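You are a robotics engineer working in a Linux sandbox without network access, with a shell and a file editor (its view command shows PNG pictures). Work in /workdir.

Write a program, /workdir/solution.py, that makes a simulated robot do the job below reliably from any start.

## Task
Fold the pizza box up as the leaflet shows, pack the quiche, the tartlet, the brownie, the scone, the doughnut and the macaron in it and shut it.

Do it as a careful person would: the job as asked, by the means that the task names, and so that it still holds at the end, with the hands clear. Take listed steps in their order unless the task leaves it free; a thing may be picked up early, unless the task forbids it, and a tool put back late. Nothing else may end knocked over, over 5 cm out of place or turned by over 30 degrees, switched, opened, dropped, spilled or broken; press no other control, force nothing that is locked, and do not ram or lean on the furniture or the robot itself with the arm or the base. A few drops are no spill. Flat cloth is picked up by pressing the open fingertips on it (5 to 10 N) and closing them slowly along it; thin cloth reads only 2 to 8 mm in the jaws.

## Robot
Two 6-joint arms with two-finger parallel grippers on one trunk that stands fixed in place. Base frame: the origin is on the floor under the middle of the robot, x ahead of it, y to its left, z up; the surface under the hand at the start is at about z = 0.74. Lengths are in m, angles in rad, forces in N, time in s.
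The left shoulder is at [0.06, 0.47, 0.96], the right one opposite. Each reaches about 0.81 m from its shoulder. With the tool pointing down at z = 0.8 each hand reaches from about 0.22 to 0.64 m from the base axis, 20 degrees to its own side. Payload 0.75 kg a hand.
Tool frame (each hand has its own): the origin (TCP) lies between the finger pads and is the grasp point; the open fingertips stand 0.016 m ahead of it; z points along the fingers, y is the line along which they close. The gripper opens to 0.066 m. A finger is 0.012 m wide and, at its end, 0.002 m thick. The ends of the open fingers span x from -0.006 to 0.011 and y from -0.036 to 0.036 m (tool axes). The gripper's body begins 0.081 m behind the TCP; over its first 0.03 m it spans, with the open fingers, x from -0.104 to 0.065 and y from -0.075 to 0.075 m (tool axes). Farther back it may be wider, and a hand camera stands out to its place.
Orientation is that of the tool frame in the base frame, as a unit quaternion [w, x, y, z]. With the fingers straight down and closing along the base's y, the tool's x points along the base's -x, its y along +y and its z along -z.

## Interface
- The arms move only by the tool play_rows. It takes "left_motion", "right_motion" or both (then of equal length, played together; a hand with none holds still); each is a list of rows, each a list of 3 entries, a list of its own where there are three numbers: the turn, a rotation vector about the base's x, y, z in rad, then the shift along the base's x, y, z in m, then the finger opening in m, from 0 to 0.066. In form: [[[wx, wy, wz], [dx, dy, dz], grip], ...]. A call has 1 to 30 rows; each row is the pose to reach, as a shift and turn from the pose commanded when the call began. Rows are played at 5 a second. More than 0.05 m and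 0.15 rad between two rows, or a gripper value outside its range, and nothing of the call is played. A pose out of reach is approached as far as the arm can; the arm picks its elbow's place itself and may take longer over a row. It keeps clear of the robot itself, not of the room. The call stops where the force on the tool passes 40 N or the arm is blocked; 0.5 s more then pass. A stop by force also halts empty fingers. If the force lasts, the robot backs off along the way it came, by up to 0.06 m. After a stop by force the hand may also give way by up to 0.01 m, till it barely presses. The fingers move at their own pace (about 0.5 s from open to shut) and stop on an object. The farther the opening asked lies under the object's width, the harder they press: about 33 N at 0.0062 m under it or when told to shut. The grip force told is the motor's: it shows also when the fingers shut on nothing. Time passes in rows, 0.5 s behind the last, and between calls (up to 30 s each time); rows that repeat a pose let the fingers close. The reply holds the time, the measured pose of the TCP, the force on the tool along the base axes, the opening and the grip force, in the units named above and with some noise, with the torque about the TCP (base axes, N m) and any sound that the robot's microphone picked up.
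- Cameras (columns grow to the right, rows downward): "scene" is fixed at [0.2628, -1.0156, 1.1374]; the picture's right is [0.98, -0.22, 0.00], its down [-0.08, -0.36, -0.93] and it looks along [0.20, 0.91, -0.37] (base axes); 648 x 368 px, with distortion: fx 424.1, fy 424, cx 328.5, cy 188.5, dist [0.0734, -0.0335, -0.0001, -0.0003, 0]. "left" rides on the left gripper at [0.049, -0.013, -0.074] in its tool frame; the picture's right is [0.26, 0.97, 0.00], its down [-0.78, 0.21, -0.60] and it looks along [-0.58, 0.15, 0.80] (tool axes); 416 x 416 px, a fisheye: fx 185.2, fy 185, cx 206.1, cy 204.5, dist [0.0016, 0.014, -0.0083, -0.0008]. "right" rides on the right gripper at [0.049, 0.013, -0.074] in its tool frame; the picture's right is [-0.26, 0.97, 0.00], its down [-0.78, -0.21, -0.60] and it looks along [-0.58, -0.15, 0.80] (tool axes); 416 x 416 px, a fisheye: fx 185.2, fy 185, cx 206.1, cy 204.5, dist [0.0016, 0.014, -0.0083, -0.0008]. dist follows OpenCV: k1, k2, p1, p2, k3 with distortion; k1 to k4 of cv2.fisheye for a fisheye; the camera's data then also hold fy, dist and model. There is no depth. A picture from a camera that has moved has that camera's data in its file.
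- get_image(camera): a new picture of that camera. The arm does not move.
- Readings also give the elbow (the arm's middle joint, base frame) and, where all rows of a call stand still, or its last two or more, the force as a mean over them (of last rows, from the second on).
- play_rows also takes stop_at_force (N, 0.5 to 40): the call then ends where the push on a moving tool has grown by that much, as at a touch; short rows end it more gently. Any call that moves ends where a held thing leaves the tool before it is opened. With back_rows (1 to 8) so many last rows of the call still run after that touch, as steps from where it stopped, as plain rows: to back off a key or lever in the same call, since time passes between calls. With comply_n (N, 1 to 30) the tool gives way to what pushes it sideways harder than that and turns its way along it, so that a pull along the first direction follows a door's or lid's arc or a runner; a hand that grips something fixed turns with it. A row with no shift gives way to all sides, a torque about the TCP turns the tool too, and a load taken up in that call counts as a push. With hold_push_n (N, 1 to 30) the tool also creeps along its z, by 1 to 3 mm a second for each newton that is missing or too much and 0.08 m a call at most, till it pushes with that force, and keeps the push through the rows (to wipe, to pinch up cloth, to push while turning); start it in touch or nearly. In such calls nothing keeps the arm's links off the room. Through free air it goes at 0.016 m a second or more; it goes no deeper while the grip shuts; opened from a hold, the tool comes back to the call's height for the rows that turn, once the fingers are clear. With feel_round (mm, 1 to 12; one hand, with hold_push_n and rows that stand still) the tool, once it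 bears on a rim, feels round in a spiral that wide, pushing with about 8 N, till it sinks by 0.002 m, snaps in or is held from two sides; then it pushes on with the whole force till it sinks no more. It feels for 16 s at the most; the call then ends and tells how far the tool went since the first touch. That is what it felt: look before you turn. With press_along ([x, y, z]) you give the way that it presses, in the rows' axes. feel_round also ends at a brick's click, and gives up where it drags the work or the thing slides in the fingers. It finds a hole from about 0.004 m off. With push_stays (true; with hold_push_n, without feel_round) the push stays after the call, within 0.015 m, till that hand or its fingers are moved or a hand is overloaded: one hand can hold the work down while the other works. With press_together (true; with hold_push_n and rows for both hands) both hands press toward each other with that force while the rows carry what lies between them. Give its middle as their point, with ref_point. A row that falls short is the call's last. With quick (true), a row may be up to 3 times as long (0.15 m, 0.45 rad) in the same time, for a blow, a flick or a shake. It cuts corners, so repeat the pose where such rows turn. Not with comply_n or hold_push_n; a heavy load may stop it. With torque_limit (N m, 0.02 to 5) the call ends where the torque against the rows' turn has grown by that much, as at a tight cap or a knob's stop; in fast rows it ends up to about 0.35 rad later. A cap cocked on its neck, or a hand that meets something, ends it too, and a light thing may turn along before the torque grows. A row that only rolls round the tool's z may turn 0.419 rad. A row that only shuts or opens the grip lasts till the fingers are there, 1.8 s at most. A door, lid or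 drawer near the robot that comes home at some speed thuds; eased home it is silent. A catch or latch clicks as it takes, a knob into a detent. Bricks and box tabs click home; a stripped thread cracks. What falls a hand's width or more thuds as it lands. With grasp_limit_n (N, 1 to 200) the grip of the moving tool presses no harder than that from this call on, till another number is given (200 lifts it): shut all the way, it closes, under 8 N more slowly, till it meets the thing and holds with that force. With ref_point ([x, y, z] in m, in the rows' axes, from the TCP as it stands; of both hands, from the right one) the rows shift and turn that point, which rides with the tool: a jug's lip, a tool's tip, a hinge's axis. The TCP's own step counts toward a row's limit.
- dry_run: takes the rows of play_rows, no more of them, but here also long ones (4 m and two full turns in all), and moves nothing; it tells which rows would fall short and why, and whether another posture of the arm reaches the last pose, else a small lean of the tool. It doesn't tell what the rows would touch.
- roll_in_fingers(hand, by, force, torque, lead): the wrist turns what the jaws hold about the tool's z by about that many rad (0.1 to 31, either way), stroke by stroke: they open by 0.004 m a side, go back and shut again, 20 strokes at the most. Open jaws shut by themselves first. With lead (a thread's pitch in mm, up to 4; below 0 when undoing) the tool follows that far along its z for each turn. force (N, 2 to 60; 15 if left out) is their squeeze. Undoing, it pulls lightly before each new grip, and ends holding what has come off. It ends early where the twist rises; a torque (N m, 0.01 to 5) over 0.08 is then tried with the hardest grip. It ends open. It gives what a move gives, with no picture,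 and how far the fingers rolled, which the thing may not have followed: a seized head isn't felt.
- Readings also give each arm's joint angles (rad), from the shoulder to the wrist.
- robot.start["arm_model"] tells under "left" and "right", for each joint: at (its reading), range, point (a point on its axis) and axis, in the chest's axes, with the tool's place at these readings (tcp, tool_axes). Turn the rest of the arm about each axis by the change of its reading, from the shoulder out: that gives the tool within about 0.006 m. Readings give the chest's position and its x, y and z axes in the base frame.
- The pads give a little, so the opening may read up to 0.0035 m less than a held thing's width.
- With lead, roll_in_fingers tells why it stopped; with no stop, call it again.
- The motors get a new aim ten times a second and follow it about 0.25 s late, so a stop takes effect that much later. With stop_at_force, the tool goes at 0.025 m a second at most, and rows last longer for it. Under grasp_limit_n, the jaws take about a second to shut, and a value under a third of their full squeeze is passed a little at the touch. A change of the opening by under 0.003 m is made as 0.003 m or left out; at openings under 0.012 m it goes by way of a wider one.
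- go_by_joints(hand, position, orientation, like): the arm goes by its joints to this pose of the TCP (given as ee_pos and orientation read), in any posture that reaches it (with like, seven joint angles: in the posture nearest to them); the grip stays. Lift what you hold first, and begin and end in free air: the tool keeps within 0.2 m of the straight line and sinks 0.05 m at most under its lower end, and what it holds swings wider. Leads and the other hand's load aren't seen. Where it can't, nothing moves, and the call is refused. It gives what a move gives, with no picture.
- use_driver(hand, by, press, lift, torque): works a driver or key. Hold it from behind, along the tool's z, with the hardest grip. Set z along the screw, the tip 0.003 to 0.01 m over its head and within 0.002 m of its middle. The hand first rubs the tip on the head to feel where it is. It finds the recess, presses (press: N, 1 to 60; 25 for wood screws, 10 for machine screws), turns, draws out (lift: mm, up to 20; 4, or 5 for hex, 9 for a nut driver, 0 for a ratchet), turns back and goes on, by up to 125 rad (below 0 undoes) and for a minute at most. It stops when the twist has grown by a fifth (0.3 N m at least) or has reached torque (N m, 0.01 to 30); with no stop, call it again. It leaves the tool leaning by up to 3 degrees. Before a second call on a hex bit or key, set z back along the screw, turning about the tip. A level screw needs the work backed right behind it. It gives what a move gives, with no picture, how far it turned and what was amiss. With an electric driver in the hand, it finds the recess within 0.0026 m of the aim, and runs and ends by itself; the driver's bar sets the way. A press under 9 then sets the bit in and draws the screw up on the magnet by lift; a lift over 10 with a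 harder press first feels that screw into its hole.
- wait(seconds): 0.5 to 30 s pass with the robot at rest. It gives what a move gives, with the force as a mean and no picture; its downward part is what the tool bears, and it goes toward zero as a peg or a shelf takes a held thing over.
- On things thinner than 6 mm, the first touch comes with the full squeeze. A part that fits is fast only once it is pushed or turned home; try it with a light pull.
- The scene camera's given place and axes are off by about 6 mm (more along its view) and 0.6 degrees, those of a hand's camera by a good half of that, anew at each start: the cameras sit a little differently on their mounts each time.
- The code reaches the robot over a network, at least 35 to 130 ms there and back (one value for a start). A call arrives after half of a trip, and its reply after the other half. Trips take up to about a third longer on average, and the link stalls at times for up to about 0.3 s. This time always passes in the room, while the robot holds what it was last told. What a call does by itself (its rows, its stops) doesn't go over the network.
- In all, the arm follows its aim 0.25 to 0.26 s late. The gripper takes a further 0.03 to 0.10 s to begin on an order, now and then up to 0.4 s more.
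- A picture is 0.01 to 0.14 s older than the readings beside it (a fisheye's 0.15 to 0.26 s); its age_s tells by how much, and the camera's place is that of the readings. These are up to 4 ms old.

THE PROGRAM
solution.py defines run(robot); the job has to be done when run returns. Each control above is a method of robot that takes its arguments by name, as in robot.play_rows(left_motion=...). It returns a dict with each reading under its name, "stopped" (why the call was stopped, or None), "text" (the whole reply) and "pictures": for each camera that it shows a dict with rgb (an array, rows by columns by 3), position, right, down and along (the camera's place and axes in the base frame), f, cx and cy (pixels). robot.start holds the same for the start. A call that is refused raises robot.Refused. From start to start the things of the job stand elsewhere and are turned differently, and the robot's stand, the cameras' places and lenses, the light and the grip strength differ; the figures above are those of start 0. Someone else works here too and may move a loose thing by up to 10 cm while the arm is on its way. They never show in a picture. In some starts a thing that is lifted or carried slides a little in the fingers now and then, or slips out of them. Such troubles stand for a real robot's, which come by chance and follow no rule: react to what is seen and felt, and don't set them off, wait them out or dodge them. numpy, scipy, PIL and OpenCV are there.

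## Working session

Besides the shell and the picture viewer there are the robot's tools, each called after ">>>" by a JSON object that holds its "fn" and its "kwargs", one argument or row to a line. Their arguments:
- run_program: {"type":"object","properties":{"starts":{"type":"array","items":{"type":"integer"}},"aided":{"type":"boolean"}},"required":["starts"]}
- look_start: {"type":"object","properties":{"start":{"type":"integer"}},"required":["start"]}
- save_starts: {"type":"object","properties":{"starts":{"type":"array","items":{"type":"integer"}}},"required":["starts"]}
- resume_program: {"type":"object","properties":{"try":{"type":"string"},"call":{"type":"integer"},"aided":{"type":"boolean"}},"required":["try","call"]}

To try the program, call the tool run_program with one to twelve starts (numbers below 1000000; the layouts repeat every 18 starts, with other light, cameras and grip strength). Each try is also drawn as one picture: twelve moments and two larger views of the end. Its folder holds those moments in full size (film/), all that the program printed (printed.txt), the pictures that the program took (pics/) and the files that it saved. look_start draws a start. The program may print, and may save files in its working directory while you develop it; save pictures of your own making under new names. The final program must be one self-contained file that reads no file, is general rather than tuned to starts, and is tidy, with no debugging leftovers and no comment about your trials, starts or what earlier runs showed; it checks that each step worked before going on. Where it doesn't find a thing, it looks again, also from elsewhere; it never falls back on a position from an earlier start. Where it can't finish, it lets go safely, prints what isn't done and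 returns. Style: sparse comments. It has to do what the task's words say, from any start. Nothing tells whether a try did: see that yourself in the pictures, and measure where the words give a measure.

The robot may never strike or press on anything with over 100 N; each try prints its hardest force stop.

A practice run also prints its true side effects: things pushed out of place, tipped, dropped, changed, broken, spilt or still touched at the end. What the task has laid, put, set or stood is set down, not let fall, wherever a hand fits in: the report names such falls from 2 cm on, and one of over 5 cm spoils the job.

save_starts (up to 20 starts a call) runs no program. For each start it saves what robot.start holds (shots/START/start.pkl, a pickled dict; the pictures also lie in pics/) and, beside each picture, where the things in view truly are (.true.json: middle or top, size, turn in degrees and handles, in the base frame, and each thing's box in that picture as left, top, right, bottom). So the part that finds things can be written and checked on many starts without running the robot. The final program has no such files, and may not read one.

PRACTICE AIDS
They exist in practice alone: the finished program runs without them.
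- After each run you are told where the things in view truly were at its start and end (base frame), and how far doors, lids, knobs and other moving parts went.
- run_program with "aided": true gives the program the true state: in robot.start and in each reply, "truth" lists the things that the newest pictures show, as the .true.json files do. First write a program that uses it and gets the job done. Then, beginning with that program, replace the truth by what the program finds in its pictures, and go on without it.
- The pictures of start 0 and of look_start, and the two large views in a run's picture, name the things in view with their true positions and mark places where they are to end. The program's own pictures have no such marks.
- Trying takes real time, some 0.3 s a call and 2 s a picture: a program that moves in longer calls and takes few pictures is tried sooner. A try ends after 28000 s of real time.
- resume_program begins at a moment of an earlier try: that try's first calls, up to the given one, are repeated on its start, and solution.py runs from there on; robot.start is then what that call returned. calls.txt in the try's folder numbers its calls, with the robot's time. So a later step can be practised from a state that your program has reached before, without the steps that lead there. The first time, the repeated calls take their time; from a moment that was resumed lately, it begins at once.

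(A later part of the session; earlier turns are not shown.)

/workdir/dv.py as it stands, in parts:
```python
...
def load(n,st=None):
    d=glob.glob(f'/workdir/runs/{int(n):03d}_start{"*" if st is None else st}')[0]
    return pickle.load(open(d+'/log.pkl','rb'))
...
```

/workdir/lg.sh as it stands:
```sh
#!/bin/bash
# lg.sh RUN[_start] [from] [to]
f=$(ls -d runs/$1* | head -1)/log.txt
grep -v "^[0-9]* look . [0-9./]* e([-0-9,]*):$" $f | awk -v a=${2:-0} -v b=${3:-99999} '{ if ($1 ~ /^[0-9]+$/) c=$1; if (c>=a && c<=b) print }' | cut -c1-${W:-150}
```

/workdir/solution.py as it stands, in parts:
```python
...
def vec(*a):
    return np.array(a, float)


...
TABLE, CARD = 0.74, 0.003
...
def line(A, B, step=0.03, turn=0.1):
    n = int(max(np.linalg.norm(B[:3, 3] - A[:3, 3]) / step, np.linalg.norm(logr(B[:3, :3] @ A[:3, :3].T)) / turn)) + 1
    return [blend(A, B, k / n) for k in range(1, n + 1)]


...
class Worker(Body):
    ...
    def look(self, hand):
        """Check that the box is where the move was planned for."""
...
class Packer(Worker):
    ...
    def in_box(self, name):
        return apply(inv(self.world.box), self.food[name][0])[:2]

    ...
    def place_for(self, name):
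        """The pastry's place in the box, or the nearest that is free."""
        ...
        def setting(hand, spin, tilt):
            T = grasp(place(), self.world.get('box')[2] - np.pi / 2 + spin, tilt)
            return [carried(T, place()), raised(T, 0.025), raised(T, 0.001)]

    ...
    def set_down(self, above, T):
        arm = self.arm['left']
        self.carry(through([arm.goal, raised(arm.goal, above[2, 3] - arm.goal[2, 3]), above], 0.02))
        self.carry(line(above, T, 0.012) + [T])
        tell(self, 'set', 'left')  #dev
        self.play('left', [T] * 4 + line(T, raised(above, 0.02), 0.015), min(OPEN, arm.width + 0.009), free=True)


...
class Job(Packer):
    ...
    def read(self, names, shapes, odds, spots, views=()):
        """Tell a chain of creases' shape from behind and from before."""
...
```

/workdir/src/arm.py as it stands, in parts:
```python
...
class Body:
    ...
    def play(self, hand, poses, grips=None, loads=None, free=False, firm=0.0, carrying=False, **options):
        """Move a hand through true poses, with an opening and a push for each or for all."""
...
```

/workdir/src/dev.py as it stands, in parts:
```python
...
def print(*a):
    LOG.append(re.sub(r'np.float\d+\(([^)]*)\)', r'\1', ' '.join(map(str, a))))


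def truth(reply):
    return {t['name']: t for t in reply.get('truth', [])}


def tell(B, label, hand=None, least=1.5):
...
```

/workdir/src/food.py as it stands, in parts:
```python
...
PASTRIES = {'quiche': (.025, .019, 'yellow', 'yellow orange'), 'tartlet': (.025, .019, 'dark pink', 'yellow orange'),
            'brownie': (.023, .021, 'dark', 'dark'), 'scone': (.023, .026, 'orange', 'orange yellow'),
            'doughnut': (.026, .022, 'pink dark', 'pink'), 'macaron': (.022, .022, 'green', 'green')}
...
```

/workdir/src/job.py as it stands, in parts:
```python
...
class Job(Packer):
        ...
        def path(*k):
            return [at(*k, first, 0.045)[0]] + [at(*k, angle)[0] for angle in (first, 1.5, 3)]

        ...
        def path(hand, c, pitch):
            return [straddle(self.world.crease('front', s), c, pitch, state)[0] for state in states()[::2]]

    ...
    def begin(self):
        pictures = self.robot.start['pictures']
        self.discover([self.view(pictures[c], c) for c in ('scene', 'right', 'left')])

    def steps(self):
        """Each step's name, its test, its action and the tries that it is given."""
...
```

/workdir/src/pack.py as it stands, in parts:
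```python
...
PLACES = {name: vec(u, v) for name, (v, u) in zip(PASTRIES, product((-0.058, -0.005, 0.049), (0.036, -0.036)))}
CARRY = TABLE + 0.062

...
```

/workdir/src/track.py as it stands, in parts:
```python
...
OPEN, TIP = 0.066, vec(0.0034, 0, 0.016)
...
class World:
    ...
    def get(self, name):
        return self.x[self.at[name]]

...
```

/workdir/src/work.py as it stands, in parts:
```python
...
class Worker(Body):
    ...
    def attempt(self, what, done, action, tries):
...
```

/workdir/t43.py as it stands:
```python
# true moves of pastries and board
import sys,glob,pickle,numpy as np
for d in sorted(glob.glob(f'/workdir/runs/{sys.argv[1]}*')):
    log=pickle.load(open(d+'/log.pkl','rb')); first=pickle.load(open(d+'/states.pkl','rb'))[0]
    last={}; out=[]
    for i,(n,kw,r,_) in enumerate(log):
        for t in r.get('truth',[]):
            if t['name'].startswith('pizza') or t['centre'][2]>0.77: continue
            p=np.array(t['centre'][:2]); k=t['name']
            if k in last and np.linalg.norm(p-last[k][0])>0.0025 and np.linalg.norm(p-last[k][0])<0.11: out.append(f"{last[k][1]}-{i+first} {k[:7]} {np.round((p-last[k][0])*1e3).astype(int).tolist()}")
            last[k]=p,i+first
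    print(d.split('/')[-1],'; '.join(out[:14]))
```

View /workdir/runs/110_start16/film.png

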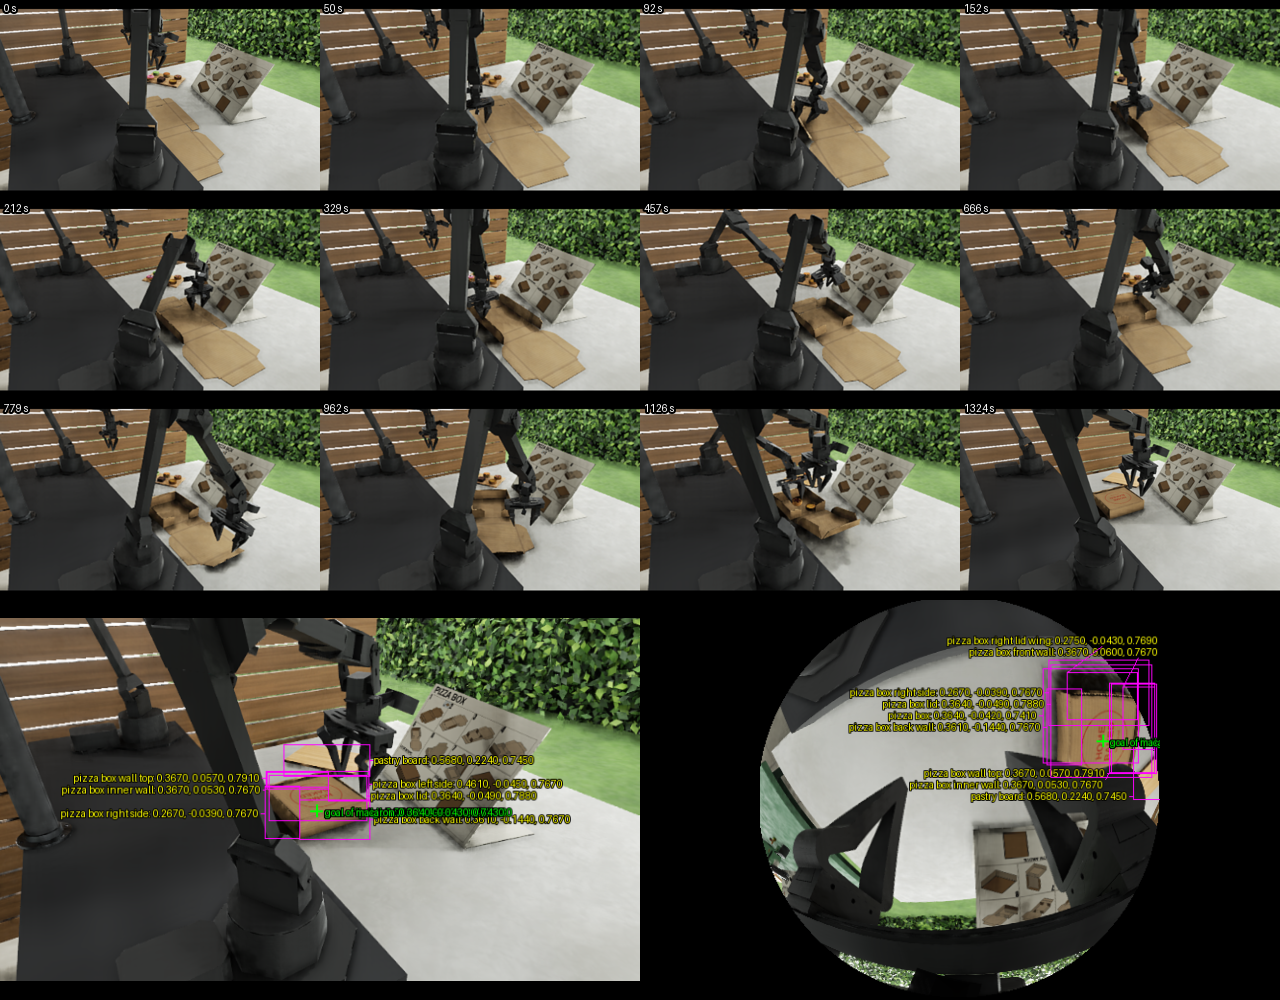

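```bash
cd /workdir && grep -B12 -A14 "the box has moved" runs/110_start11/log.txt | grep -v chose | cut -c1-170; echo; grep -B9 -A8 "nothing is under" runs/110_start16/log.txt | grep -v chose | cut -c1-170; cat > t46.py <<'E'
import pickle,glob,sys,os,numpy as np
for d in sorted(sum([glob.glob(f'/workdir/runs/{k}*') for k in sys.argv[1:]],[])):
    log=pickle.load(open(d+'/log.pkl','rb')); last={}
    for n,kw,r,_ in log:
        t={x['name']:x for x in r.get('truth',[])}
        b=t.get('pizza box inside')
        for p in ('quiche','tartlet','brownie','scone','doughnut','macaron'):
            if p in t and b:
                a=np.radians(b['yaw']-180); x,y=np.subtract(t[p]['centre'][:2],b['top'][:2])
                last[p]=f"{p[:3]}({(x*np.cos(a)+y*np.sin(a))*1e3:.0f},{(-x*np.sin(a)+y*np.cos(a))*1e3:.0f},{t[p]['centre'][2]*1e3:.0f},t{t[p]['tilt']})"
    print(os.path.basename(d),*last.values())
E
python3 t46.py 110
```

```text
686 gripped: l(2,-0,1) w44 g2 F(2,-1,0)
688 look l 0.85/152 e(6,-1,-0) [fe+~85 !] [fe-~84 !] [inner~97 !]:
690 set: l(-0,-0,0) w44 g3 F(-3,3,2)
692 look l 0.92/176 e(5,-0,-0) [fe-~84 !] [inner~98 !]:
692 see doughnut 0.95 (402,-2,743) e(6,-0) z754 tilt0
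692 == packing the macaron:
695 see macaron 1.00 (587,154,750) e(5,-4) z761 tilt0
698 gripped: l(-1,-1,-2) w42 g4 F(-1,1,1)
700 look l 0.19/255 0.86/231 0.87/232 e(3,-1,-0) [fe-~84 !] [inner~98 !]: box(325,-88,741,5,t0)
702 set: back=12 lid=-2 l(2,-3,7) w43 g4 F(-2,1,6)
packing the macaron: the box has moved
706 look l 0.92/268 e(5,-1,-1) [fe-~84 !] [inner~98 !]:
709 see macaron 1.00 (585,151,750) e(-0,-3) z761 tilt0
709 == packing the macaron:
714 look r 0.69/171 e(6,0,-1) [fe-~84 !] [be-~78 !] [inner~98 !]:
718 put at [ 0.362 -0.055  0.   ]: box(361,-57,741,-1,t0) r(0,-0,1) w40 g0 F(1,-0,-1)
719 look r 0.90/187 e(5,-1,-0) [fe-~84 !] [be-~78 !] [inner~98 !]:
724 see macaron 1.00 (587,154,750) e(2,-0) z761 tilt0
727 gripped: l(3,-1,1) w42 g5 F(-2,1,1)
729 look l 0.91/230 e(4,1,-0) [be-~78 !] [inner~99 !]:
731 set: l(2,-1,3) w42 g6 F(-0,-1,1)
733 look l 0.95/209 e(3,1,-0) [be-~78 !] [inner~99 !]:

400 step (w35): fe+=96 top=96 inner=14 l(-0,-3,4) w35 g3 F(-0,3,7)
401 step (w31): inner=23 l(-0,-3,5) w32 g3 F(-1,4,7)
  stop left in row 3 (left hand): the held thing left the tool; 
403 step (w27): fe+=92 top=98 inner=40 l(-0,-1,3) w26 g4 F(-1,5,10)
405 closed: fe+=90 top=70 inner=110 l(-4,-2,2) w9 g21 F(0,-4,1)
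406 light: l(-3,-1,-0) w8 g19 F(2,-5,-0)
412 look r 0.85/120 e(1,-2,0) [s+~81 !] [be-~86 !]: s+=88 box(380,-134,742,-10,t0)
  touch -21
locking the front wall: nothing is under the fingertips
424 look l 0.96/278 e(3,1,-1) [s+~81 !] [be-~86 !] [top~65 !]: top=76 inner=103 box(379,-129,742,-10,t0)
  shapes (174, 91.0, 83.0, 100.0) (128, 5.0, 1.0, 0.0)
430 look l 0.89/317 e(2,2,-1) [be-~85 !] [top~83 !]:
430 == locking the front wall:
437 look r 0.75/162 e(1,1,-0) [be-~85 !] [top~83 !]:
443 look l 0.90/112 e(1,5,-1) [be-~85 !] [top~83 !]: box(375,-130,744,-10,t1)
110_start10 qui(41,-57,752,t0) tar(-36,-61,752,t0) bro(35,-5,753,t0) sco(-37,-8,756,t0) dou(36,44,754,t0) mac(-38,50,754,t0)
110_start11 qui(39,-51,752,t0) tar(-34,-58,752,t0) bro(35,1,753,t0) sco(-35,-1,756,t0) dou(38,53,754,t0) mac(-34,55,754,t0)
110_start13 qui(39,-57,752,t0) tar(-34,-57,752,t0) bro(36,-2,753,t0) sco(-36,2,756,t0) dou(35,49,754,t0) mac(-38,53,754,t0)
110_start15 qui(37,-56,752,t0) tar(-36,-56,752,t0) bro(39,-6,753,t0) sco(-32,-3,756,t0) dou(38,51,754,t0) mac(-34,48,754,t0)
110_start16 qui(36,-60,752,t0) tar(-37,-64,752,t0) bro(35,-7,753,t0) sco(-37,-15,756,t0) dou(35,42,754,t0) mac(-32,53,754,t0)
110_start4 qui(38,-63,752,t0) tar(-37,-59,752,t0) bro(37,-6,753,t0) sco(-38,-9,756,t0) dou(36,41,754,t0) mac(-37,45,754,t0)
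```

```bash
cd /workdir && python3 t43.py 110 | cut -c1-220 | head -30; python3 - <<'E'
import pickle,numpy as np,glob
for d in sorted(glob.glob('/workdir/runs/110*')+glob.glob('/workdir/runs/101_start[37]')+glob.glob('/workdir/runs/097*')):
    log=pickle.load(open(d+'/log.pkl','rb'))
    ks=[int(l.split()[0]) for l in open(d+'/log.txt') if ' gripped: ' in l and ' l(' in l]
    out=[]
    for k in ks:
        t0={x['name']:x for x in log[k][2]['truth']}; t={x['name']:x for x in log[k+1][2]['truth']}
        for p in ('quiche','tartlet','brownie','scone','doughnut','macaron'):
            if p in t and t[p]['centre'][2]>0.78:
                b0,b=t0.get('pizza box inside'),t.get('pizza box inside')
                mv=np.linalg.norm(np.subtract(b0['top'],b['top']))*1e3 if b and b0 else -1
                out.append(f"{p[:3]} foot{t[p]['foot_top_z'][0]*1e3-740:.0f} t{t[p]['tilt']} mv{mv:.0f}")
    print(d[-11:],'|'.join(out))
E
```

```text
110_start10 664-665 doughnu [-2, -3]; 702-703 quiche [0, 5]; 702-703 tartlet [0, 5]; 702-703 brownie [0, 5]; 702-703 scone [0, 6]; 702-703 doughnu [0, 5]; 702-703 macaron [0, 6]; 715-716 doughnu [3, 0]; 718-719 quiche [0
110_start11 634-635 quiche [3, 3]; 646-647 tartlet [4, 0]; 665-666 brownie [-5, 0]; 698-699 quiche [-27, -31]; 698-699 tartlet [-27, -38]; 698-699 brownie [-32, -32]; 698-699 scone [-31, -39]; 698-699 doughnu [-36, -32];
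110_start13 639-640 tartlet [4, 0]; 689-690 macaron [-2, -3]; 713-714 quiche [-1, 4]; 713-714 tartlet [-1, 5]; 713-714 brownie [-1, 5]; 713-714 scone [-2, 5]; 713-714 doughnu [-1, 5]; 713-714 macaron [-1, 4]; 729-730 sco
110_start15 657-658 doughnu [-2, 2]; 690-691 quiche [-1, 6]; 690-691 tartlet [-1, 6]; 690-691 brownie [0, 6]; 690-691 scone [-1, 6]; 690-691 doughnu [-1, 6]; 690-691 macaron [-1, 7]; 706-707 quiche [0, 3]; 706-707 tartle
110_start16 746-747 scone [-1, -5]; 760-761 doughnu [-3, -1]; 779-780 macaron [3, 1]; 798-799 quiche [-3, 6]; 798-799 tartlet [-2, 7]; 798-799 brownie [-2, 6]; 798-799 scone [-2, 7]; 798-799 doughnu [-2, 6]; 798-799 maca
110_start4 681-682 tartlet [-2, -3]; 693-694 brownie [2, 2]; 705-706 scone [1, -3]; 719-720 doughnu [-2, -3]; 756-757 quiche [0, 7]; 756-757 tartlet [-1, 7]; 756-757 brownie [-1, 7]; 756-757 scone [-1, 7]; 756-757 doughn
/097_start0 qui foot62 t0 mv0|tar foot56 t5 mv0|bro foot64 t1 mv0|sco foot60 t4 mv0|dou foot63 t0 mv0|mac foot53 t21 mv0
/097_start1 qui foot62 t4 mv0|tar foot68 t0 mv0|bro foot63 t0 mv0|sco foot63 t5 mv0|dou foot61 t0 mv0|mac foot66 t0 mv0
097_start14 qui foot60 t4 mv0|qui foot61 t0 mv0|tar foot63 t4 mv0|bro foot62 t1 mv0|sco foot57 t0 mv0|dou foot60 t5 mv0|dou foot58 t4 mv0|mac foot60 t1 mv0
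/097_start8 qui foot65 t0 mv0|tar foot65 t0 mv0|bro foot68 t0 mv0|sco foot63 t4 mv0|dou foot61 t5 mv0|mac foot63 t1 mv0
/101_start3 qui foot65 t5 mv0|tar foot64 t5 mv0|bro foot65 t5 mv0|sco foot65 t0 mv0|dou foot59 t4 mv0|mac foot59 t5 mv0
/101_start7 qui foot61 t0 mv0|tar foot64 t4 mv0|bro foot57 t4 mv0|sco foot63 t0 mv0|dou foot61 t4 mv0|mac foot64 t0 mv0
110_start10 qui foot63 t0 mv0|tar foot65 t0 mv0|bro foot67 t0 mv0|sco foot64 t0 mv0|dou foot64 t1 mv0|mac foot61 t0 mv0
110_start11 qui foot59 t1 mv0|tar foot61 t1 mv0|bro foot65 t0 mv0|sco foot62 t4 mv0|dou foot58 t5 mv0|mac foot51 t5 mv51|mac foot55 t9 mv0
110_start13 qui foot66 t0 mv0|tar foot63 t0 mv0|bro foot63 t4 mv0|sco foot60 t4 mv0|dou foot59 t4 mv0|mac foot64 t4 mv0
110_start15 qui foot58 t1 mv0|tar foot61 t1 mv0|bro foot63 t5 mv0|sco foot61 t0 mv0|dou foot57 t4 mv0|mac foot61 t4 mv0
110_start16 qui foot58 t4 mv0|tar foot54 t5 mv0|bro foot60 t0 mv0|sco foot55 t3 mv0|dou foot63 t0 mv0|mac foot60 t1 mv0
/110_start4 qui foot64 t5 mv0|tar foot62 t4 mv0|bro foot66 t0 mv0|sco foot60 t0 mv0|dou foot63 t1 mv0|mac foot65 t0 mv0
```

```bash
cd /workdir && sed -i 's/^CARRY = TABLE + 0.062/CARRY = TABLE + 0.073/' src/pack.py && cat src/food.py && grep -n "== packing the quiche" runs/110_start{11,16,4}/log.txt | cut -c1-80; cat > src/x7.py <<'E'


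class Faulty(Job):
    drops = {}

    def pack(self, name):
        self.now = name
        super().pack(name)

    def carry(self, poses):
        if self.now in self.drops:
            k = int(self.drops.pop(self.now) * len(poses))
            self.play('left', poses[:k], free=True)
            self.play('left', [poses[k - 1]] * 3, OPEN)
            self.play('left', [poses[k - 1]] * 6, 0.0)
            t = truth(self.robot.log[-1][2]).get(self.now, {})
            tell(self, f'DROPPED {t.get("centre")} tilt {t.get("tilt")}')
        super().carry(poses)


def job(robot):
    B = begin(robot, Faulty)
    Faulty.drops = dict(zip(PASTRIES, (0.3, 0.5, 1.0, 0.6, 0.45, 1.0)))
    for step in B.steps()[-7:-1]:
        print('DONE', step[0], B.attempt(*step))
E
```

```text
BOARD = np.array([(.08, -.125), (.08, .125), (-.08, .125), (-.08, -.125)])
BOARD_TOP = TABLE + 0.01
# Colours as (log red/green, log green/blue).
COLOURS = {'grey': (0, 0), 'wood': (.19, .28), 'yellow': (.25, .76), 'orange': (.45, .62), 'dark': (.39, .18),
           'pink': (.42, -.17), 'green': (-.22, .55)}
# Radius, height, the colours of the middle and those of the rim.
PASTRIES = {'quiche': (.025, .019, 'yellow', 'yellow orange'), 'tartlet': (.025, .019, 'dark pink', 'yellow orange'),
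            'brownie': (.023, .021, 'dark', 'dark'), 'scone': (.023, .026, 'orange', 'orange yellow'),
            'doughnut': (.026, .022, 'pink dark', 'pink'), 'macaron': (.022, .022, 'green', 'green')}


def find_board(world, views):
    """The board's pose, from the wood that is not the box."""
    clues = []
    for view in views:
        C, box = world.camera(view), np.zeros(GROUND.shape[:2], np.uint8)
        for shape in world.shadows(C[:3, 3], BOARD_TOP, world.get('box')[2]):
            cv2.fillConvexPoly(box, np.round((shape - GROUND[0, 0]) / CELL).astype(np.int32), 1)
        free = cv2.dilate(box, np.ones((5, 5))) == 0
        clues.append((brownness(view, C, BOARD_TOP) * free, lambda turn: [BOARD @ rz(turn)[:2, :2].T]))
    x, y, turn = match(clues, np.arange(0, np.pi, 0.04), (0.5, 0.25), 0.28)
    return frame(rz(turn), (x, y, BOARD_TOP))


def find_pastry(view, C, name, near, span, taken=()):
    """How sure, where and how turned a pastry is seen that stands within `span` of `near`, away from the places `taken`."""
    radius, height, middle, rim = PASTRIES[name]
    cell = 0.0015
    steps = np.arange(-span - 0.04, span + 0.04, cell)
    grid = np.stack(np.meshgrid(steps, steps), -1) + near[:2]
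    rgb, seen = lay(view, C, view.rgb, grid, near[2] + 0.88 * height)
    hue = -np.diff(np.log(rgb + 6), axis=2)
    nearest = np.argmin([np.linalg.norm((hue - c) * (1.4, 1), axis=2) for c in COLOURS.values()], 0)
    for point in taken:
        nearest[np.linalg.norm(grid - point[:2], axis=2) < 0.027] = 0
    x, y = np.meshgrid(*[np.arange(-27, 28) * cell] * 2)
    foot = (C[:2, 3] - near[:2]) * height / max(0.03, C[2, 3] - near[2])

    def share(names, kernel):
        where = np.isin(nearest, [list(COLOURS).index(n) for n in names.split()]) & seen
        met, shown = [cv2.filter2D(k.astype(np.float32), -1, kernel / kernel.sum(), borderType=cv2.BORDER_CONSTANT) for k in (where, seen)]
        return met.clip(0) / shown.clip(0.7)

    def size(turn, down=0.0):
        a, b = np.tensordot(rz(-turn)[:2, :2], [x - down * foot[0], y - down * foot[1]], 1)
        return np.maximum(np.abs(a) / 0.023, np.abs(b) / 0.02) if name == 'brownie' else np.hypot(a, b) / radius

    def around(turn, low, high):
        return (np.min([size(turn, k) for k in (0, 0.3, 0.6, 0.9)], 0) > low) & (size(turn) < high)

    r, whole = np.hypot(x, y) / radius, middle + ' ' + rim
    score = np.sqrt((1.5 * share(middle, r < 0.55)).clip(0, 1) * share(rim, (r > 0.6) & (r < 0.95)))
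    score -= 0.7 * share(whole, around(0, 1.25, 1.6))
    k = np.unravel_index(score.argmax(), score.shape)
    best = (-np.inf,)
    for turn in np.arange(0, np.pi, 0.06) if name == 'brownie' else [0.0]:
        fits = cv2.GaussianBlur(share(whole, size(turn) < 1) - 0.5 * share(whole, around(turn, 1, 1.3)), (0, 0), 1.2)
        fits[np.linalg.norm(grid - grid[k], axis=2) > 0.012] = -1
        best = max(best, (fits.max(), *grid.reshape(-1, 2)[fits.argmax()], turn))
    return score[k], vec(*best[1:3], near[2]), best[3]
runs/110_start11/log.txt:338:628 == packing the quiche: back=14
runs/110_start16/log.txt:380:698 == packing the quiche: back=14
runs/110_start4/log.txt:366:662 == packing the quiche:
```

```bash
cd /workdir && ./mk.py x7 110_start11@628 110_start16@698
```

```text
/workdir/runs/110_start11 628 ['clock']
/workdir/runs/110_start16 698 ['clock']
```

>>> {"fn": "resume_program", "kwargs": {
  "try": "110_start11",
  "call": 628,
  "aided": true
}}

```text
start 11: the program ran to its end; ended at 1312 s after 192 calls; force stops 2, the hardest at 41 N; side effects: bake brownie was dropped, not set down; bake macaron was dropped, not set down; brownie was let fall 6 cm into its place; macaron was let fall 7 cm into its place; picture: runs/111_start11/film.png
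truly, at the start (base frame, m): pizza box middle [0.386, -0.155, 0.741], turned 179.0 degrees; quiche middle [0.513, 0.327, 0.759], turned -131.0 degrees; pizza box inside top [0.386, -0.157, 0.743], turned 179.0 degrees; tartlet middle [0.459, 0.266, 0.759], turned -131.0 degrees; brownie middle [0.575, 0.273, 0.76], turned -131.0 degrees; scone middle [0.521, 0.212, 0.763], turned -131.0 degrees; doughnut middle [0.636, 0.219, 0.761], turned -131.0 degrees; macaron middle [0.582, 0.158, 0.761], turned -131.0 degrees; pastry board middle [0.548, 0.243, 0.745], turned -131.0 degrees; pizza box front wall middle [0.388, -0.028, 0.741], turned to -0.0 degrees (shut 90.0, open 0.0); pizza box wall top middle [0.388, 0.0, 0.741], turned to -0.0 degrees (shut 90.0, open 0.0); pizza box inner wall middle [0.389, 0.028, 0.741], turned to 0.0 degrees (shut 90.0, open 0.0); pizza box right front ear middle [0.266, -0.025, 0.741], turned to -0.0 degrees (shut 90.0, open 0.0); pizza box left front ear middle [0.509, -0.029, 0.741], turned to -0.0 degrees (shut 90.0, open 0.0); pizza box right side middle [0.264, -0.153, 0.741], turned to 0.0 degrees (shut 90.0, open 0.0); pizza box left side middle [0.507, -0.157, 0.741], turned to 0.0 degrees (shut 90.0, open 0.0)
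truly, at the end (base frame, m): pizza box middle [0.36, -0.05, 0.741], turned 179.0 degrees; quiche middle [0.396, -0.112, 0.752], turned 132.0 degrees; pizza box inside top [0.36, -0.052, 0.743], turned 179.0 degrees; tartlet middle [0.321, -0.107, 0.752], turned -155.0 degrees; brownie middle [0.389, -0.057, 0.753], turned 179.0 degrees; scone middle [0.323, -0.053, 0.756], turned 174.0 degrees; doughnut middle [0.39, 0.008, 0.754], turned -164.0 degrees; macaron middle [0.324, -0.001, 0.754], turned 172.0 degrees; pizza box wall top middle [0.361, 0.049, 0.792], turned to 90.5 degrees (shut 90.0, open 0.0); pizza box inner wall middle [0.361, 0.045, 0.767], turned to 88.7 degrees (shut 90.0, open 0.0); pizza box front wall middle [0.361, 0.052, 0.767], turned to 89.4 degrees (shut 90.0, open 0.0); pizza box right lid wing middle [0.266, -0.292, 0.795], turned to 92.2 degrees (shut 90.0, open 0.0); pizza box right side middle [0.263, -0.049, 0.767], turned to 89.3 degrees (shut 90.0, open 0.0); pizza box lid flap middle [0.356, -0.397, 0.815], turned to 52.1 degrees (shut 90.0, open 0.0); pizza box left side middle [0.457, -0.051, 0.767], turned to 89.3 degrees (shut 90.0, open 0.0); pizza box lid middle [0.357, -0.294, 0.775], turned to -1.3 degrees (shut 90.0, open 0.0)
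truly, parts that move: pizza box front wall turns from 90 (shut) to 0 (open) degrees: -0 at the start, -0 to 90.9 on the way, 89.4 at the end; pizza box wall top turns from 90 (shut) to 0 (open) degrees: -0 at the start, -0.3 to 97.5 on the way, 90.5 at the end; pizza box inner wall turns from 90 (shut) to 0 (open) degrees: 0 at the start, 0 to 110.3 on the way, 88.7 at the end; pizza box right front ear turns from 90 (shut) to 0 (open) degrees: -0 at the start, -11.3 to 171.4 on the way, 89.6 at the end; pizza box left front ear turns from 90 (shut) to 0 (open) degrees: -0 at the start, -5.4 to 172 on the way, 89.6 at the end; pizza box right side turns from 90 (shut) to 0 (open) degrees: 0 at the start, 0 to 140 on the way, 89.3 at the end; pizza box left side turns from 90 (shut) to 0 (open) degrees: 0 at the start, 0 to 137.2 on the way, 89.3 at the end; pizza box back wall turns from 90 (shut) to 0 (open) degrees: -0 at the start, -2.7 to 14 on the way, 14 at the end
820 calls, cpu 27
packing the doughnut: it has slipped from the fingers
DONE packing the doughnut True
packing the macaron: it has slipped from the fingers
DONE packing the macaron True
```

```bash
cd /workdir && W=130 ./lg.sh 111 | grep -v "chose\| step \| look " | head -120; python3 t46.py 111
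```

```text
628 == packing the quiche: fe+=90 be-=87 w+=87 w-=92 back=14 flap=52 box(360,-50,741,-1,t0)
631 see quiche 1.00 (522,324,750) e(9,-3) z759 tilt0
636 gripped: l(0,0,-1) w48 g3 F(1,0,-1)
639 DROPPED [0.504, 0.305, 0.759] tilt 0:
packing the quiche: it has slipped from the fingers
646 see quiche 1.00 (510,303,750) e(6,-2) z759 tilt0
646 == packing the quiche:
649 see quiche 1.00 (512,307,750) e(8,2) z759 tilt0
653 gripped: l(-3,1,-2) w48 g4 F(1,-1,-0)
657 set: l(1,-1,-2) w48 g4 F(-2,3,1)
659 see quiche 1.00 (402,-116,743) e(6,-4) z752 tilt0
DONE packing the quiche True
659 == packing the tartlet:
662 see tartlet 0.91 (467,261,750) e(8,-5) z759 tilt0
665 gripped: l(-2,-0,-1) w49 g3 F(0,0,-1)
668 DROPPED [0.417, 0.148, 0.749] tilt 0:
packing the tartlet: it has slipped from the fingers
675 see tartlet 0.97 (421,153,740) e(4,5) z749 tilt0
675 == packing the tartlet:
678 see tartlet 0.92 (424,148,740) e(7,-0) z749 tilt0
682 gripped: l(0,-2,2) w49 g2 F(1,-1,-1)
686 set: l(0,1,-0) w49 g2 F(-2,4,0)
688 see tartlet 0.94 (324,-107,743) e(3,0) z752 tilt0
DONE packing the tartlet True
688 == packing the brownie:
691 see brownie 0.96 (582,271,750) e(7,-2) z760 tilt0 turn e-4
695 gripped: l(-1,-2,0) w43 g8 F(-3,1,1)
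698 DROPPED [0.389, -0.057, 0.753] tilt 0:
packing the brownie: it has slipped from the fingers
704 see brownie 0.17 (624,220,750) e(235,277) z753 tilt0 turn e14
707 see brownie 0.96 (403,-61,743) e(14,-4) z753 tilt0 turn e4
DONE packing the brownie True
707 == packing the scone:
710 see scone 0.99 (525,211,750) e(4,-1) z763 tilt0
715 gripped: l(-1,0,-1) w41 g7 F(0,-0,0)
718 DROPPED [0.432, 0.092, 0.753] tilt 0:
packing the scone: it has slipped from the fingers
725 see scone 0.97 (435,91,740) e(3,-1) z753 tilt0
725 == packing the scone:
728 see scone 0.99 (438,92,740) e(6,0) z753 tilt0
732 gripped: l(-2,-0,-2) w40 g2 F(1,-1,-1)
736 set: l(0,1,0) w40 g3 F(-1,3,1)
738 see scone 0.97 (326,-56,743) e(3,-3) z756 tilt0
DONE packing the scone True
738 == packing the doughnut:
741 see doughnut 0.96 (636,220,750) e(0,1) z761 tilt0
746 gripped: l(-0,-1,-0) w44 g3 F(-2,1,1)
749 DROPPED [0.599, 0.185, 0.771] tilt 43:
packing the doughnut: it has slipped from the fingers
755 see doughnut 0.75 (609,180,750) e(10,-5) z771 tilt43
755 == packing the doughnut:
758 see doughnut 0.74 (610,181,750) e(11,-4) z771 tilt43
763 gripped: l(6,-12,19) w47 g3 F(2,-3,14)
packing the doughnut: it has slipped from the fingers
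770 see doughnut 0.74 (612,181,750) e(8,-6) z772 tilt45
770 == packing the doughnut:
773 see doughnut 0.73 (617,182,750) e(13,-5) z772 tilt45
778 gripped: l(4,-14,19) w43 g3 F(-2,-2,15)
packing the doughnut: it has slipped from the fingers
785 see doughnut 0.79 (613,197,750) e(5,-4) z769 tilt33
785 == packing the doughnut:
788 see doughnut 0.95 (614,195,750) e(6,-6) z769 tilt33
793 gripped: l(-1,1,-1) w45 g3 F(-0,0,-1)
797 set: l(-2,0,1) w44 g3 F(-2,3,2)
799 see doughnut 0.98 (396,9,743) e(6,1) z754 tilt0
DONE packing the doughnut True
799 == packing the macaron:
802 see macaron 1.00 (600,153,750) e(4,-1) z761 tilt0
807 gripped: l(-2,-1,-2) w43 g4 F(-2,1,1)
810 DROPPED [0.324, -0.001, 0.754] tilt 0:
packing the macaron: it has slipped from the fingers
817 see macaron 0.00 (356,40,740) e(32,41) z754 tilt0
820 see macaron 1.00 (327,-2,743) e(3,-1) z754 tilt0
DONE packing the macaron True
111_start11 qui(37,-59,752,t0) tar(-38,-56,752,t0) bro(29,-4,753,t0) sco(-37,-2,756,t0) dou(29,61,754,t0) mac(-37,50,754,t0)
```

```bash
cd /workdir && cat t43.py | head -30; python3 - <<'E'
import pickle,numpy as np,glob,os
P=('quiche','tartlet','brownie','scone','doughnut','macaron')
for d in sorted(glob.glob('/workdir/runs/110*')+glob.glob('/workdir/runs/101_start[37]')+glob.glob('/workdir/runs/09[67]*')):
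    log=pickle.load(open(d+'/log.pkl','rb')); last={}; out=[]
    heads=[(int(l.split()[0]),l.split('==')[1].split(':')[0].split()[-1]) for l in open(d+'/log.txt') if ' == ' in l]
    for k,(n,kw,r,_) in enumerate(log):
        t={x['name']:x for x in r.get('truth',[])}
        for p in P+('pastry board','pizza box inside'):
            if p in t:
                c=np.array(t[p].get('centre',t[p].get('top')))
                h=[x for c0,x in heads if c0<k]
                if p in last and np.linalg.norm(c-last[p][1])>0.02 and abs(c[2]-last[p][1][2])<0.012 and c[2]<0.77 and (p!='pizza box inside' or n=='go_by_joints') and k-last[p][0]<4:
                    out.append(f"{k} {n[:4]} {p[:9]} {np.round((c-last[p][1])*1e3)[:2]} in {h[-1]}")
                last[p]=k,c
    print(os.path.basename(d),'; '.join(out)[:330])
E
```

```text
# true moves of pastries and board
import sys,glob,pickle,numpy as np
for d in sorted(glob.glob(f'/workdir/runs/{sys.argv[1]}*')):
    log=pickle.load(open(d+'/log.pkl','rb')); first=pickle.load(open(d+'/states.pkl','rb'))[0]
    last={}; out=[]
    for i,(n,kw,r,_) in enumerate(log):
        for t in r.get('truth',[]):
            if t['name'].startswith('pizza') or t['centre'][2]>0.77: continue
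            p=np.array(t['centre'][:2]); k=t['name']
            if k in last and np.linalg.norm(p-last[k][0])>0.0025 and np.linalg.norm(p-last[k][0])<0.11: out.append(f"{last[k][1]}-{i+first} {k[:7]} {np.round((p-last[k][0])*1e3).astype(int).tolist()}")
            last[k]=p,i+first
    print(d.split('/')[-1],'; '.join(out[:14]))
096_start1 
096_start5 
096_start6 
096_start9 
097_start0 
097_start1 676 go_b quiche [24. 18.] in quiche; 863 play quiche [ 24. -14.] in lid; 863 play doughnut [21.  0.] in lid
097_start14 
097_start8 1649 go_b doughnut [ 12. -51.] in doughnut
101_start3 
101_start7 
110_start10 
110_start11 699 play quiche [-27. -31.] in macaron; 699 play tartlet [-27. -38.] in macaron; 699 play brownie [-32. -32.] in macaron; 699 play scone [-31. -39.] in macaron; 699 play doughnut [-36. -32.] in macaron; 717 play quiche [29. 26.] in macaron; 717 play tartlet [28. 34.] in macaron; 717 play brownie [34. 27.] in macaron; 717 play sc
110_start13 
110_start15 
110_start16 
110_start4 
```

```bash
cd /workdir && python3 - <<'E'
import sys; sys.path.insert(0,'/workdir'); from ed import sub
sub('pack', '''        if np.linalg.norm(self.in_box(name) - self.place_for(name)) < 0.015 and np.abs(self.in_box(name)).max() < 0.07:
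            self.placed[name] = vec(*self.in_box(name), CARD / 2)
''', '''        spot = self.in_box(name)
        if name != self.unsettled and np.linalg.norm(spot - self.place_for(name)) < 0.015 and np.abs(spot).max() < 0.07:
            self.placed[name] = vec(*spot, CARD / 2)
''')
sub('pack', '''        try:
            self.carry(line(T, above, 0.012) + line(above, setting(*to)[0], 0.025))
            self.look('left')
            self.set_down(*setting(*to)[::2])
''', '''        try:
            self.unsettled = name
            self.carry(line(T, above, 0.012) + line(above, setting(*to)[0], 0.025))
            self.look('left')
            self.set_down(*setting(*to)[::2])
            self.unsettled = None
''')
sub('work', "self.board, self.slack, self.held = None, 1.0, None", "self.board, self.slack, self.held, self.unsettled = None, 1.0, None, None")
sub('devlog', "    vars(B).setdefault('held', None)\n", "    vars(B).setdefault('held', None)\n    vars(B).setdefault('unsettled', None)\n")
E
cat fin.py src/run.py; ./fin.py; wc solution.py; python3 -m pyflakes solution.py 2>&1 | head; awk 'length>140' solution.py | wc -l; grep -c "#" solution.py; grep -n "#" solution.py | cut -c1-170; sed -n 1,30p solution.py
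```

```text
#!/usr/bin/env python3
import py_compile,re
src=''.join(open(f'/workdir/src/{n}.py').read() for n in ['base','model','track','food','arm','work','fold','pack','job','run'])
src=''.join(l for l in src.splitlines(True) if not l.rstrip().endswith('#dev'))
open('/workdir/solution.py','w').write(src)
py_compile.compile('/workdir/solution.py',doraise=True)
print(len(src.splitlines()),'lines')


def run(robot):
    left = Job(robot).work()
    print('Not done: ' + ', '.join(left) if left else 'The box is folded, packed and shut.')
2129 lines
  2129  13244 104072 solution.py
python3.13: No module named pyflakes
3
9
172:# The box's own frame: x toward its left side, y toward its front, z up from the middle of the card.
736:# Colours as (log red/green, log green/blue).
739:# Radius, height, the colours of the middle and those of the rim.
1424:        # While the edge sticks to the outer pad, the hand has to roll along with it.
1465:        # A side that is nipped flat bends its ears outward.
1471:                # The more the hand rolls, the more its own press shuts the jaws.
1501:            # So near the crease a fingertip can stick; standing it up while low levers it out.
1744:# The back wall's and the lid's angles, the upper fingertip's distance from their crease, the hand's tilt and its opening.
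1877:        # The pads' friction holds the inner wall up, so they drag down, twist and ease.
import re
from contextlib import suppress
from functools import partial
from itertools import dropwhile, product

import numpy as np
import cv2
from scipy.spatial.transform import Rotation as Rot

HANDS = ('left', 'right')
SIGN = {'left': -1.0, 'right': 1.0}
SHOULDER = {'left': np.array([0.06, 0.47, 0.96]), 'right': np.array([0.06, -0.47, 0.96])}
UPPER, BEND, FORE, HAND = 0.3059, np.arctan2(0.06, 0.3), 0.3, 0.1997
Q_LOW = np.array([-3.05, -1.81, 0.04, -3.05, -1.83, -3.05])
Q_HIGH = np.array([3.05, 1.22, 3.10, 3.05, 2.19, 3.05])
EX, EY, EZ = np.eye(3)


def vec(*a):
    return np.array(a, float)


def unit(v):
    v = np.asarray(v, float)
    return v / np.linalg.norm(v)


def rotv(w):
    return Rot.from_rotvec(w).as_matrix()
```

```bash
cd /workdir && cat > chk.py <<'E'
import ast,builtins,re,symtable
src=open('/workdir/solution.py').read(); tree=ast.parse(src)
top=symtable.symtable(src,'s','exec'); defined={s.get_name() for s in top.get_symbols() if s.is_assigned() or s.is_imported() or s.is_namespace()}
def walk(t):
    for s in t.get_symbols():
        if s.is_global() and s.is_referenced() and s.get_name() not in defined and not hasattr(builtins,s.get_name()): print('undefined',s.get_name(),'in',t.get_name())
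        if t.get_type()=='function' and s.is_local() and not s.is_referenced() and s.get_name() not in('_','self','hand') and not any(s.get_name() in [x.get_name() for x in c.get_symbols() if x.is_free()] for c in t.get_children()): print('unused local',s.get_name(),'in',t.get_name())
    for c in t.get_children(): walk(c)
walk(top)
names=defined|{n.name for n in ast.walk(tree) if isinstance(n,ast.FunctionDef)}|{n.attr for n in ast.walk(tree) if isinstance(n,ast.Attribute) and isinstance(n.ctx,ast.Store)}
for n in sorted(names):
    loads=[x for x in ast.walk(tree) if isinstance(x,ast.Name) and x.id==n and isinstance(x.ctx,ast.Load) or isinstance(x,ast.Attribute) and x.attr==n and isinstance(x.ctx,ast.Load)]
    if not loads and n not in('run','__init__'): print('never read',n)
print(re.findall(r'.*print\(.*',src))
E
python3 chk.py
```

```text
unused local .0 in genexpr
unused local width in mask
unused local s in mask
unused local eye in shadows
unused local z in shadows
unused local frames in shadows
unused local points in arm_rows
unused local grad in arm_rows
unused local ok in marks
unused local panel in tally
unused local crease in tally
unused local shown in doubtful
unused local met in doubtful
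unused local .0 in genexpr
unused local .0 in genexpr
unused local .0 in genexpr
unused local outline in locate
unused local steps in likeness
unused local apart in likeness
unused local contrast in rate
unused local hue in find_pastry
unused local kernel in share
unused local step in through
unused local turn in through
unused local width in balls
unused local grip in play
unused local A in send
unused local .0 in genexpr
unused local skip in room
unused local tips in room
unused local least in rated
unused local .0 in genexpr
unused local guesses in glance
unused local point in vantages
unused local distance in vantages
unused local lean in vantages
unused local .0 in genexpr
unused local leave in obstruct
unused local ring in obstruct
unused local .0 in genexpr
unused local cost in choose
unused local hold in drag
unused local v in path
unused local c in path
unused local pitch in path
unused local hold in path
unused local a in bear
unused local drag in bear
unused local state in path
unused local below in bend
unused local nip in bend
unused local w in release
unused local .0 in genexpr
unused local scoop in raising
unused local crease in raising
unused local x in raising
unused local z in raising
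unused local c in lambda
unused local c in lambda
unused local c in path
unused local pitch in path
unused local at in follow
unused local a in follow
unused local b in follow
unused local twist in seat_tabs
unused local R in path
unused local c in lambda
unused local lean in path
unused local c in lambda
unused local k in lambda
unused local c in lambda
unused local c in path
unused local pitch in path
unused local c in lambda
unused local flap in odds
unused local pictures in begin
["                print(f'{what}: {trouble}')", "                print(f'looking again: {trouble}')", "            print(f'shutting the lid: {trouble}')", "    print('Not done: ' + ', '.join(left) if left else 'The box is folded, packed and shut.')"]
```

>>> {"fn": "run_program", "kwargs": {
  "starts": [35,19]
}}

```text
start 35: the program ran to its end; ended at 1212 s after 735 calls; force stops 0; side effects: none; picture: runs/112_start35/film.png
truly, at the start (base frame, m): pizza box middle [0.394, -0.216, 0.741], turned 166.0 degrees; quiche middle [0.491, 0.295, 0.759], turned -146.0 degrees; pizza box inside top [0.394, -0.217, 0.743], turned 166.0 degrees; tartlet middle [0.423, 0.249, 0.759], turned -146.0 degrees; brownie middle [0.537, 0.226, 0.76], turned -146.0 degrees; scone middle [0.469, 0.181, 0.763], turned -146.0 degrees; doughnut middle [0.582, 0.158, 0.761], turned -146.0 degrees; macaron middle [0.514, 0.113, 0.761], turned -146.0 degrees; pizza box right front ear middle [0.306, -0.063, 0.741], turned to -0.0 degrees (shut 90.0, open 0.0); pizza box right side middle [0.276, -0.187, 0.741], turned to 0.0 degrees (shut 90.0, open 0.0); pizza box front wall middle [0.424, -0.092, 0.741], turned to -0.0 degrees (shut 90.0, open 0.0); pizza box wall top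 middle [0.431, -0.065, 0.741], turned to -0.0 degrees (shut 90.0, open 0.0); pizza box inner wall middle [0.437, -0.038, 0.741], turned to 0.0 degrees (shut 90.0, open 0.0); pastry board middle [0.503, 0.204, 0.745], turned -146.0 degrees; pizza box right back ear middle [0.247, -0.31, 0.741], turned to 0.0 degrees (shut 90.0, open 0.0); pizza box left front ear middle [0.542, -0.12, 0.741], turned to -0.0 degrees (shut 90.0, open 0.0)
truly, at the end (base frame, m): pizza box middle [0.388, -0.12, 0.742], turned 157.0 degrees; quiche middle [0.491, 0.295, 0.759], turned -146.0 degrees; pizza box inside top [0.387, -0.121, 0.743], turned 157.0 degrees; tartlet middle [0.423, 0.249, 0.759], turned -146.0 degrees; brownie middle [0.537, 0.226, 0.76], turned -146.0 degrees; scone middle [0.469, 0.181, 0.763], turned -146.0 degrees; doughnut middle [0.582, 0.158, 0.761], turned -146.0 degrees; macaron middle [0.514, 0.113, 0.761], turned -146.0 degrees; pizza box right lid wing middle [0.208, -0.317, 0.761], turned to 101.9 degrees (shut 90.0, open 0.0); pizza box lid middle [0.29, -0.348, 0.741], turned to 0.1 degrees (shut 90.0, open 0.0); pizza box left lid wing middle [0.375, -0.388, 0.761], turned to 84.8 degrees (shut 90.0, open 0.0); pizza box lid flap middle [0.248, -0.447, 0.759], turned to 59.3 degrees (shut 90.0, open 0.0); pizza box right back ear middle [0.287, -0.181, 0.767], turned to 95.8 degrees (shut 90.0, open 0.0); pizza box back wall middle [0.338, -0.237, 0.742], turned to -0.1 degrees (shut 90.0, open 0.0); pizza box left back ear middle [0.412, -0.238, 0.767], turned to 89.3 degrees (shut 90.0, open 0.0); pizza box right side middle [0.299, -0.082, 0.767], turned to 89.1 degrees (shut 90.0, open 0.0)
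truly, parts that move: pizza box right front ear turns from 90 (shut) to 0 (open) degrees: -0 at the start, -8.9 to 172 on the way, 89.6 at the end; pizza box right side turns from 90 (shut) to 0 (open) degrees: 0 at the start, 0 to 138.9 on the way, 89.1 at the end; pizza box front wall turns from 90 (shut) to 0 (open) degrees: -0 at the start, -0.7 to 91.3 on the way, 89.4 at the end; pizza box wall top turns from 90 (shut) to 0 (open) degrees: -0 at the start, -0.2 to 96.4 on the way, 89.1 at the end; pizza box inner wall turns from 90 (shut) to 0 (open) degrees: 0 at the start, 0 to 109.2 on the way, 90.1 at the end; pizza box right back ear turns from 90 (shut) to 0 (open) degrees: 0 at the start, -8.9 to 172 on the way, 95.8 at the end; pizza box left front ear turns from 90 (shut) to 0 (open) degrees: -0 at the start, -1.8 to 172 on the way, 89.6 at the end; pizza box back wall turns from 90 (shut) to 0 (open) degrees: -0 at the start, -2.3 to 0.5 on the way, -0.1 at the end
Not done: folding the wing+, folding the back wall, packing the quiche, packing the tartlet, packing the brownie, packing the scone, packing the doughnut, packing the macaron, shutting the lid

start 19: the program ran to its end; ended at 1264 s after 765 calls; force stops 0; side effects: none; picture: runs/112_start19/film.png
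truly, at the start (base frame, m): pizza box middle [0.509, -0.207, 0.741], turned -167.0 degrees; quiche middle [0.398, 0.144, 0.759], turned -12.0 degrees; pizza box inside top [0.51, -0.208, 0.743], turned -167.0 degrees; tartlet middle [0.478, 0.127, 0.759], turned -12.0 degrees; brownie middle [0.415, 0.224, 0.76], turned -12.0 degrees; scone middle [0.495, 0.207, 0.763], turned -12.0 degrees; doughnut middle [0.433, 0.304, 0.761], turned -12.0 degrees; macaron middle [0.513, 0.287, 0.761], turned -12.0 degrees; pizza box right front ear middle [0.362, -0.11, 0.741], turned to -0.0 degrees (shut 90.0, open 0.0); pizza box right side middle [0.391, -0.234, 0.741], turned to 0.0 degrees (shut 90.0, open 0.0); pizza box front wall middle [0.48, -0.083, 0.741], turned to -0.0 degrees (shut 90.0, open 0.0); pizza box wall top middle [0.474, -0.055, 0.741], turned to -0.0 degrees (shut 90.0, open 0.0); pizza box inner wall middle [0.468, -0.028, 0.741], turned to 0.0 degrees (shut 90.0, open 0.0); pastry board middle [0.455, 0.216, 0.745], turned -12.0 degrees; pizza box right back ear middle [0.42, -0.357, 0.741], turned to 0.0 degrees (shut 90.0, open 0.0); pizza box left front ear middle [0.599, -0.055, 0.741], turned to -0.0 degrees (shut 90.0, open 0.0)
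truly, at the end (base frame, m): pizza box middle [0.363, -0.055, 0.741], turned -180.0 degrees; pizza box inside top [0.363, -0.057, 0.743], turned -180.0 degrees; pizza box back wall middle [0.363, -0.157, 0.767], turned to 87.9 degrees (shut 90.0, open 0.0); pastry board middle [0.459, 0.212, 0.745], turned -14.0 degrees; pizza box lid middle [0.363, -0.062, 0.788], turned to 94.0 degrees (shut 90.0, open 0.0); pizza box right lid wing middle [0.272, -0.059, 0.768], turned to 93.2 degrees (shut 90.0, open 0.0); pizza box wall top middle [0.363, 0.044, 0.792], turned to 90.5 degrees (shut 90.0, open 0.0); pizza box right side middle [0.266, -0.055, 0.767], turned to 89.6 degrees (shut 90.0, open 0.0); pizza box front wall middle [0.363, 0.047, 0.767], turned to 89.4 degrees (shut 90.0, open 0.0); pizza box inner wall middle [0.363, 0.04, 0.767], turned to 88.7 degrees (shut 90.0, open 0.0); pizza box left side middle [0.46, -0.055, 0.767], turned to 89.6 degrees (shut 90.0, open 0.0)
truly, parts that move: pizza box right front ear turns from 90 (shut) to 0 (open) degrees: -0 at the start, -9.1 to 172 on the way, 89.6 at the end; pizza box right side turns from 90 (shut) to 0 (open) degrees: 0 at the start, 0 to 139 on the way, 89.6 at the end; pizza box front wall turns from 90 (shut) to 0 (open) degrees: -0 at the start, -0 to 91.3 on the way, 89.4 at the end; pizza box wall top turns from 90 (shut) to 0 (open) degrees: -0 at the start, -0.3 to 98 on the way, 90.5 at the end; pizza box inner wall turns from 90 (shut) to 0 (open) degrees: 0 at the start, 0 to 109.6 on the way, 88.7 at the end; pizza box right back ear turns from 90 (shut) to 0 (open) degrees: 0 at the start, -9.1 to 172 on the way, 89.5 at the end; pizza box left front ear turns from 90 (shut) to 0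 (open) degrees: -0 at the start, -6.2 to 172 on the way, 89.6 at the end; pizza box back wall turns from 90 (shut) to 0 (open) degrees: -0 at the start, -1.2 to 90.5 on the way, 87.9 at the end
The box is folded, packed and shut.
```

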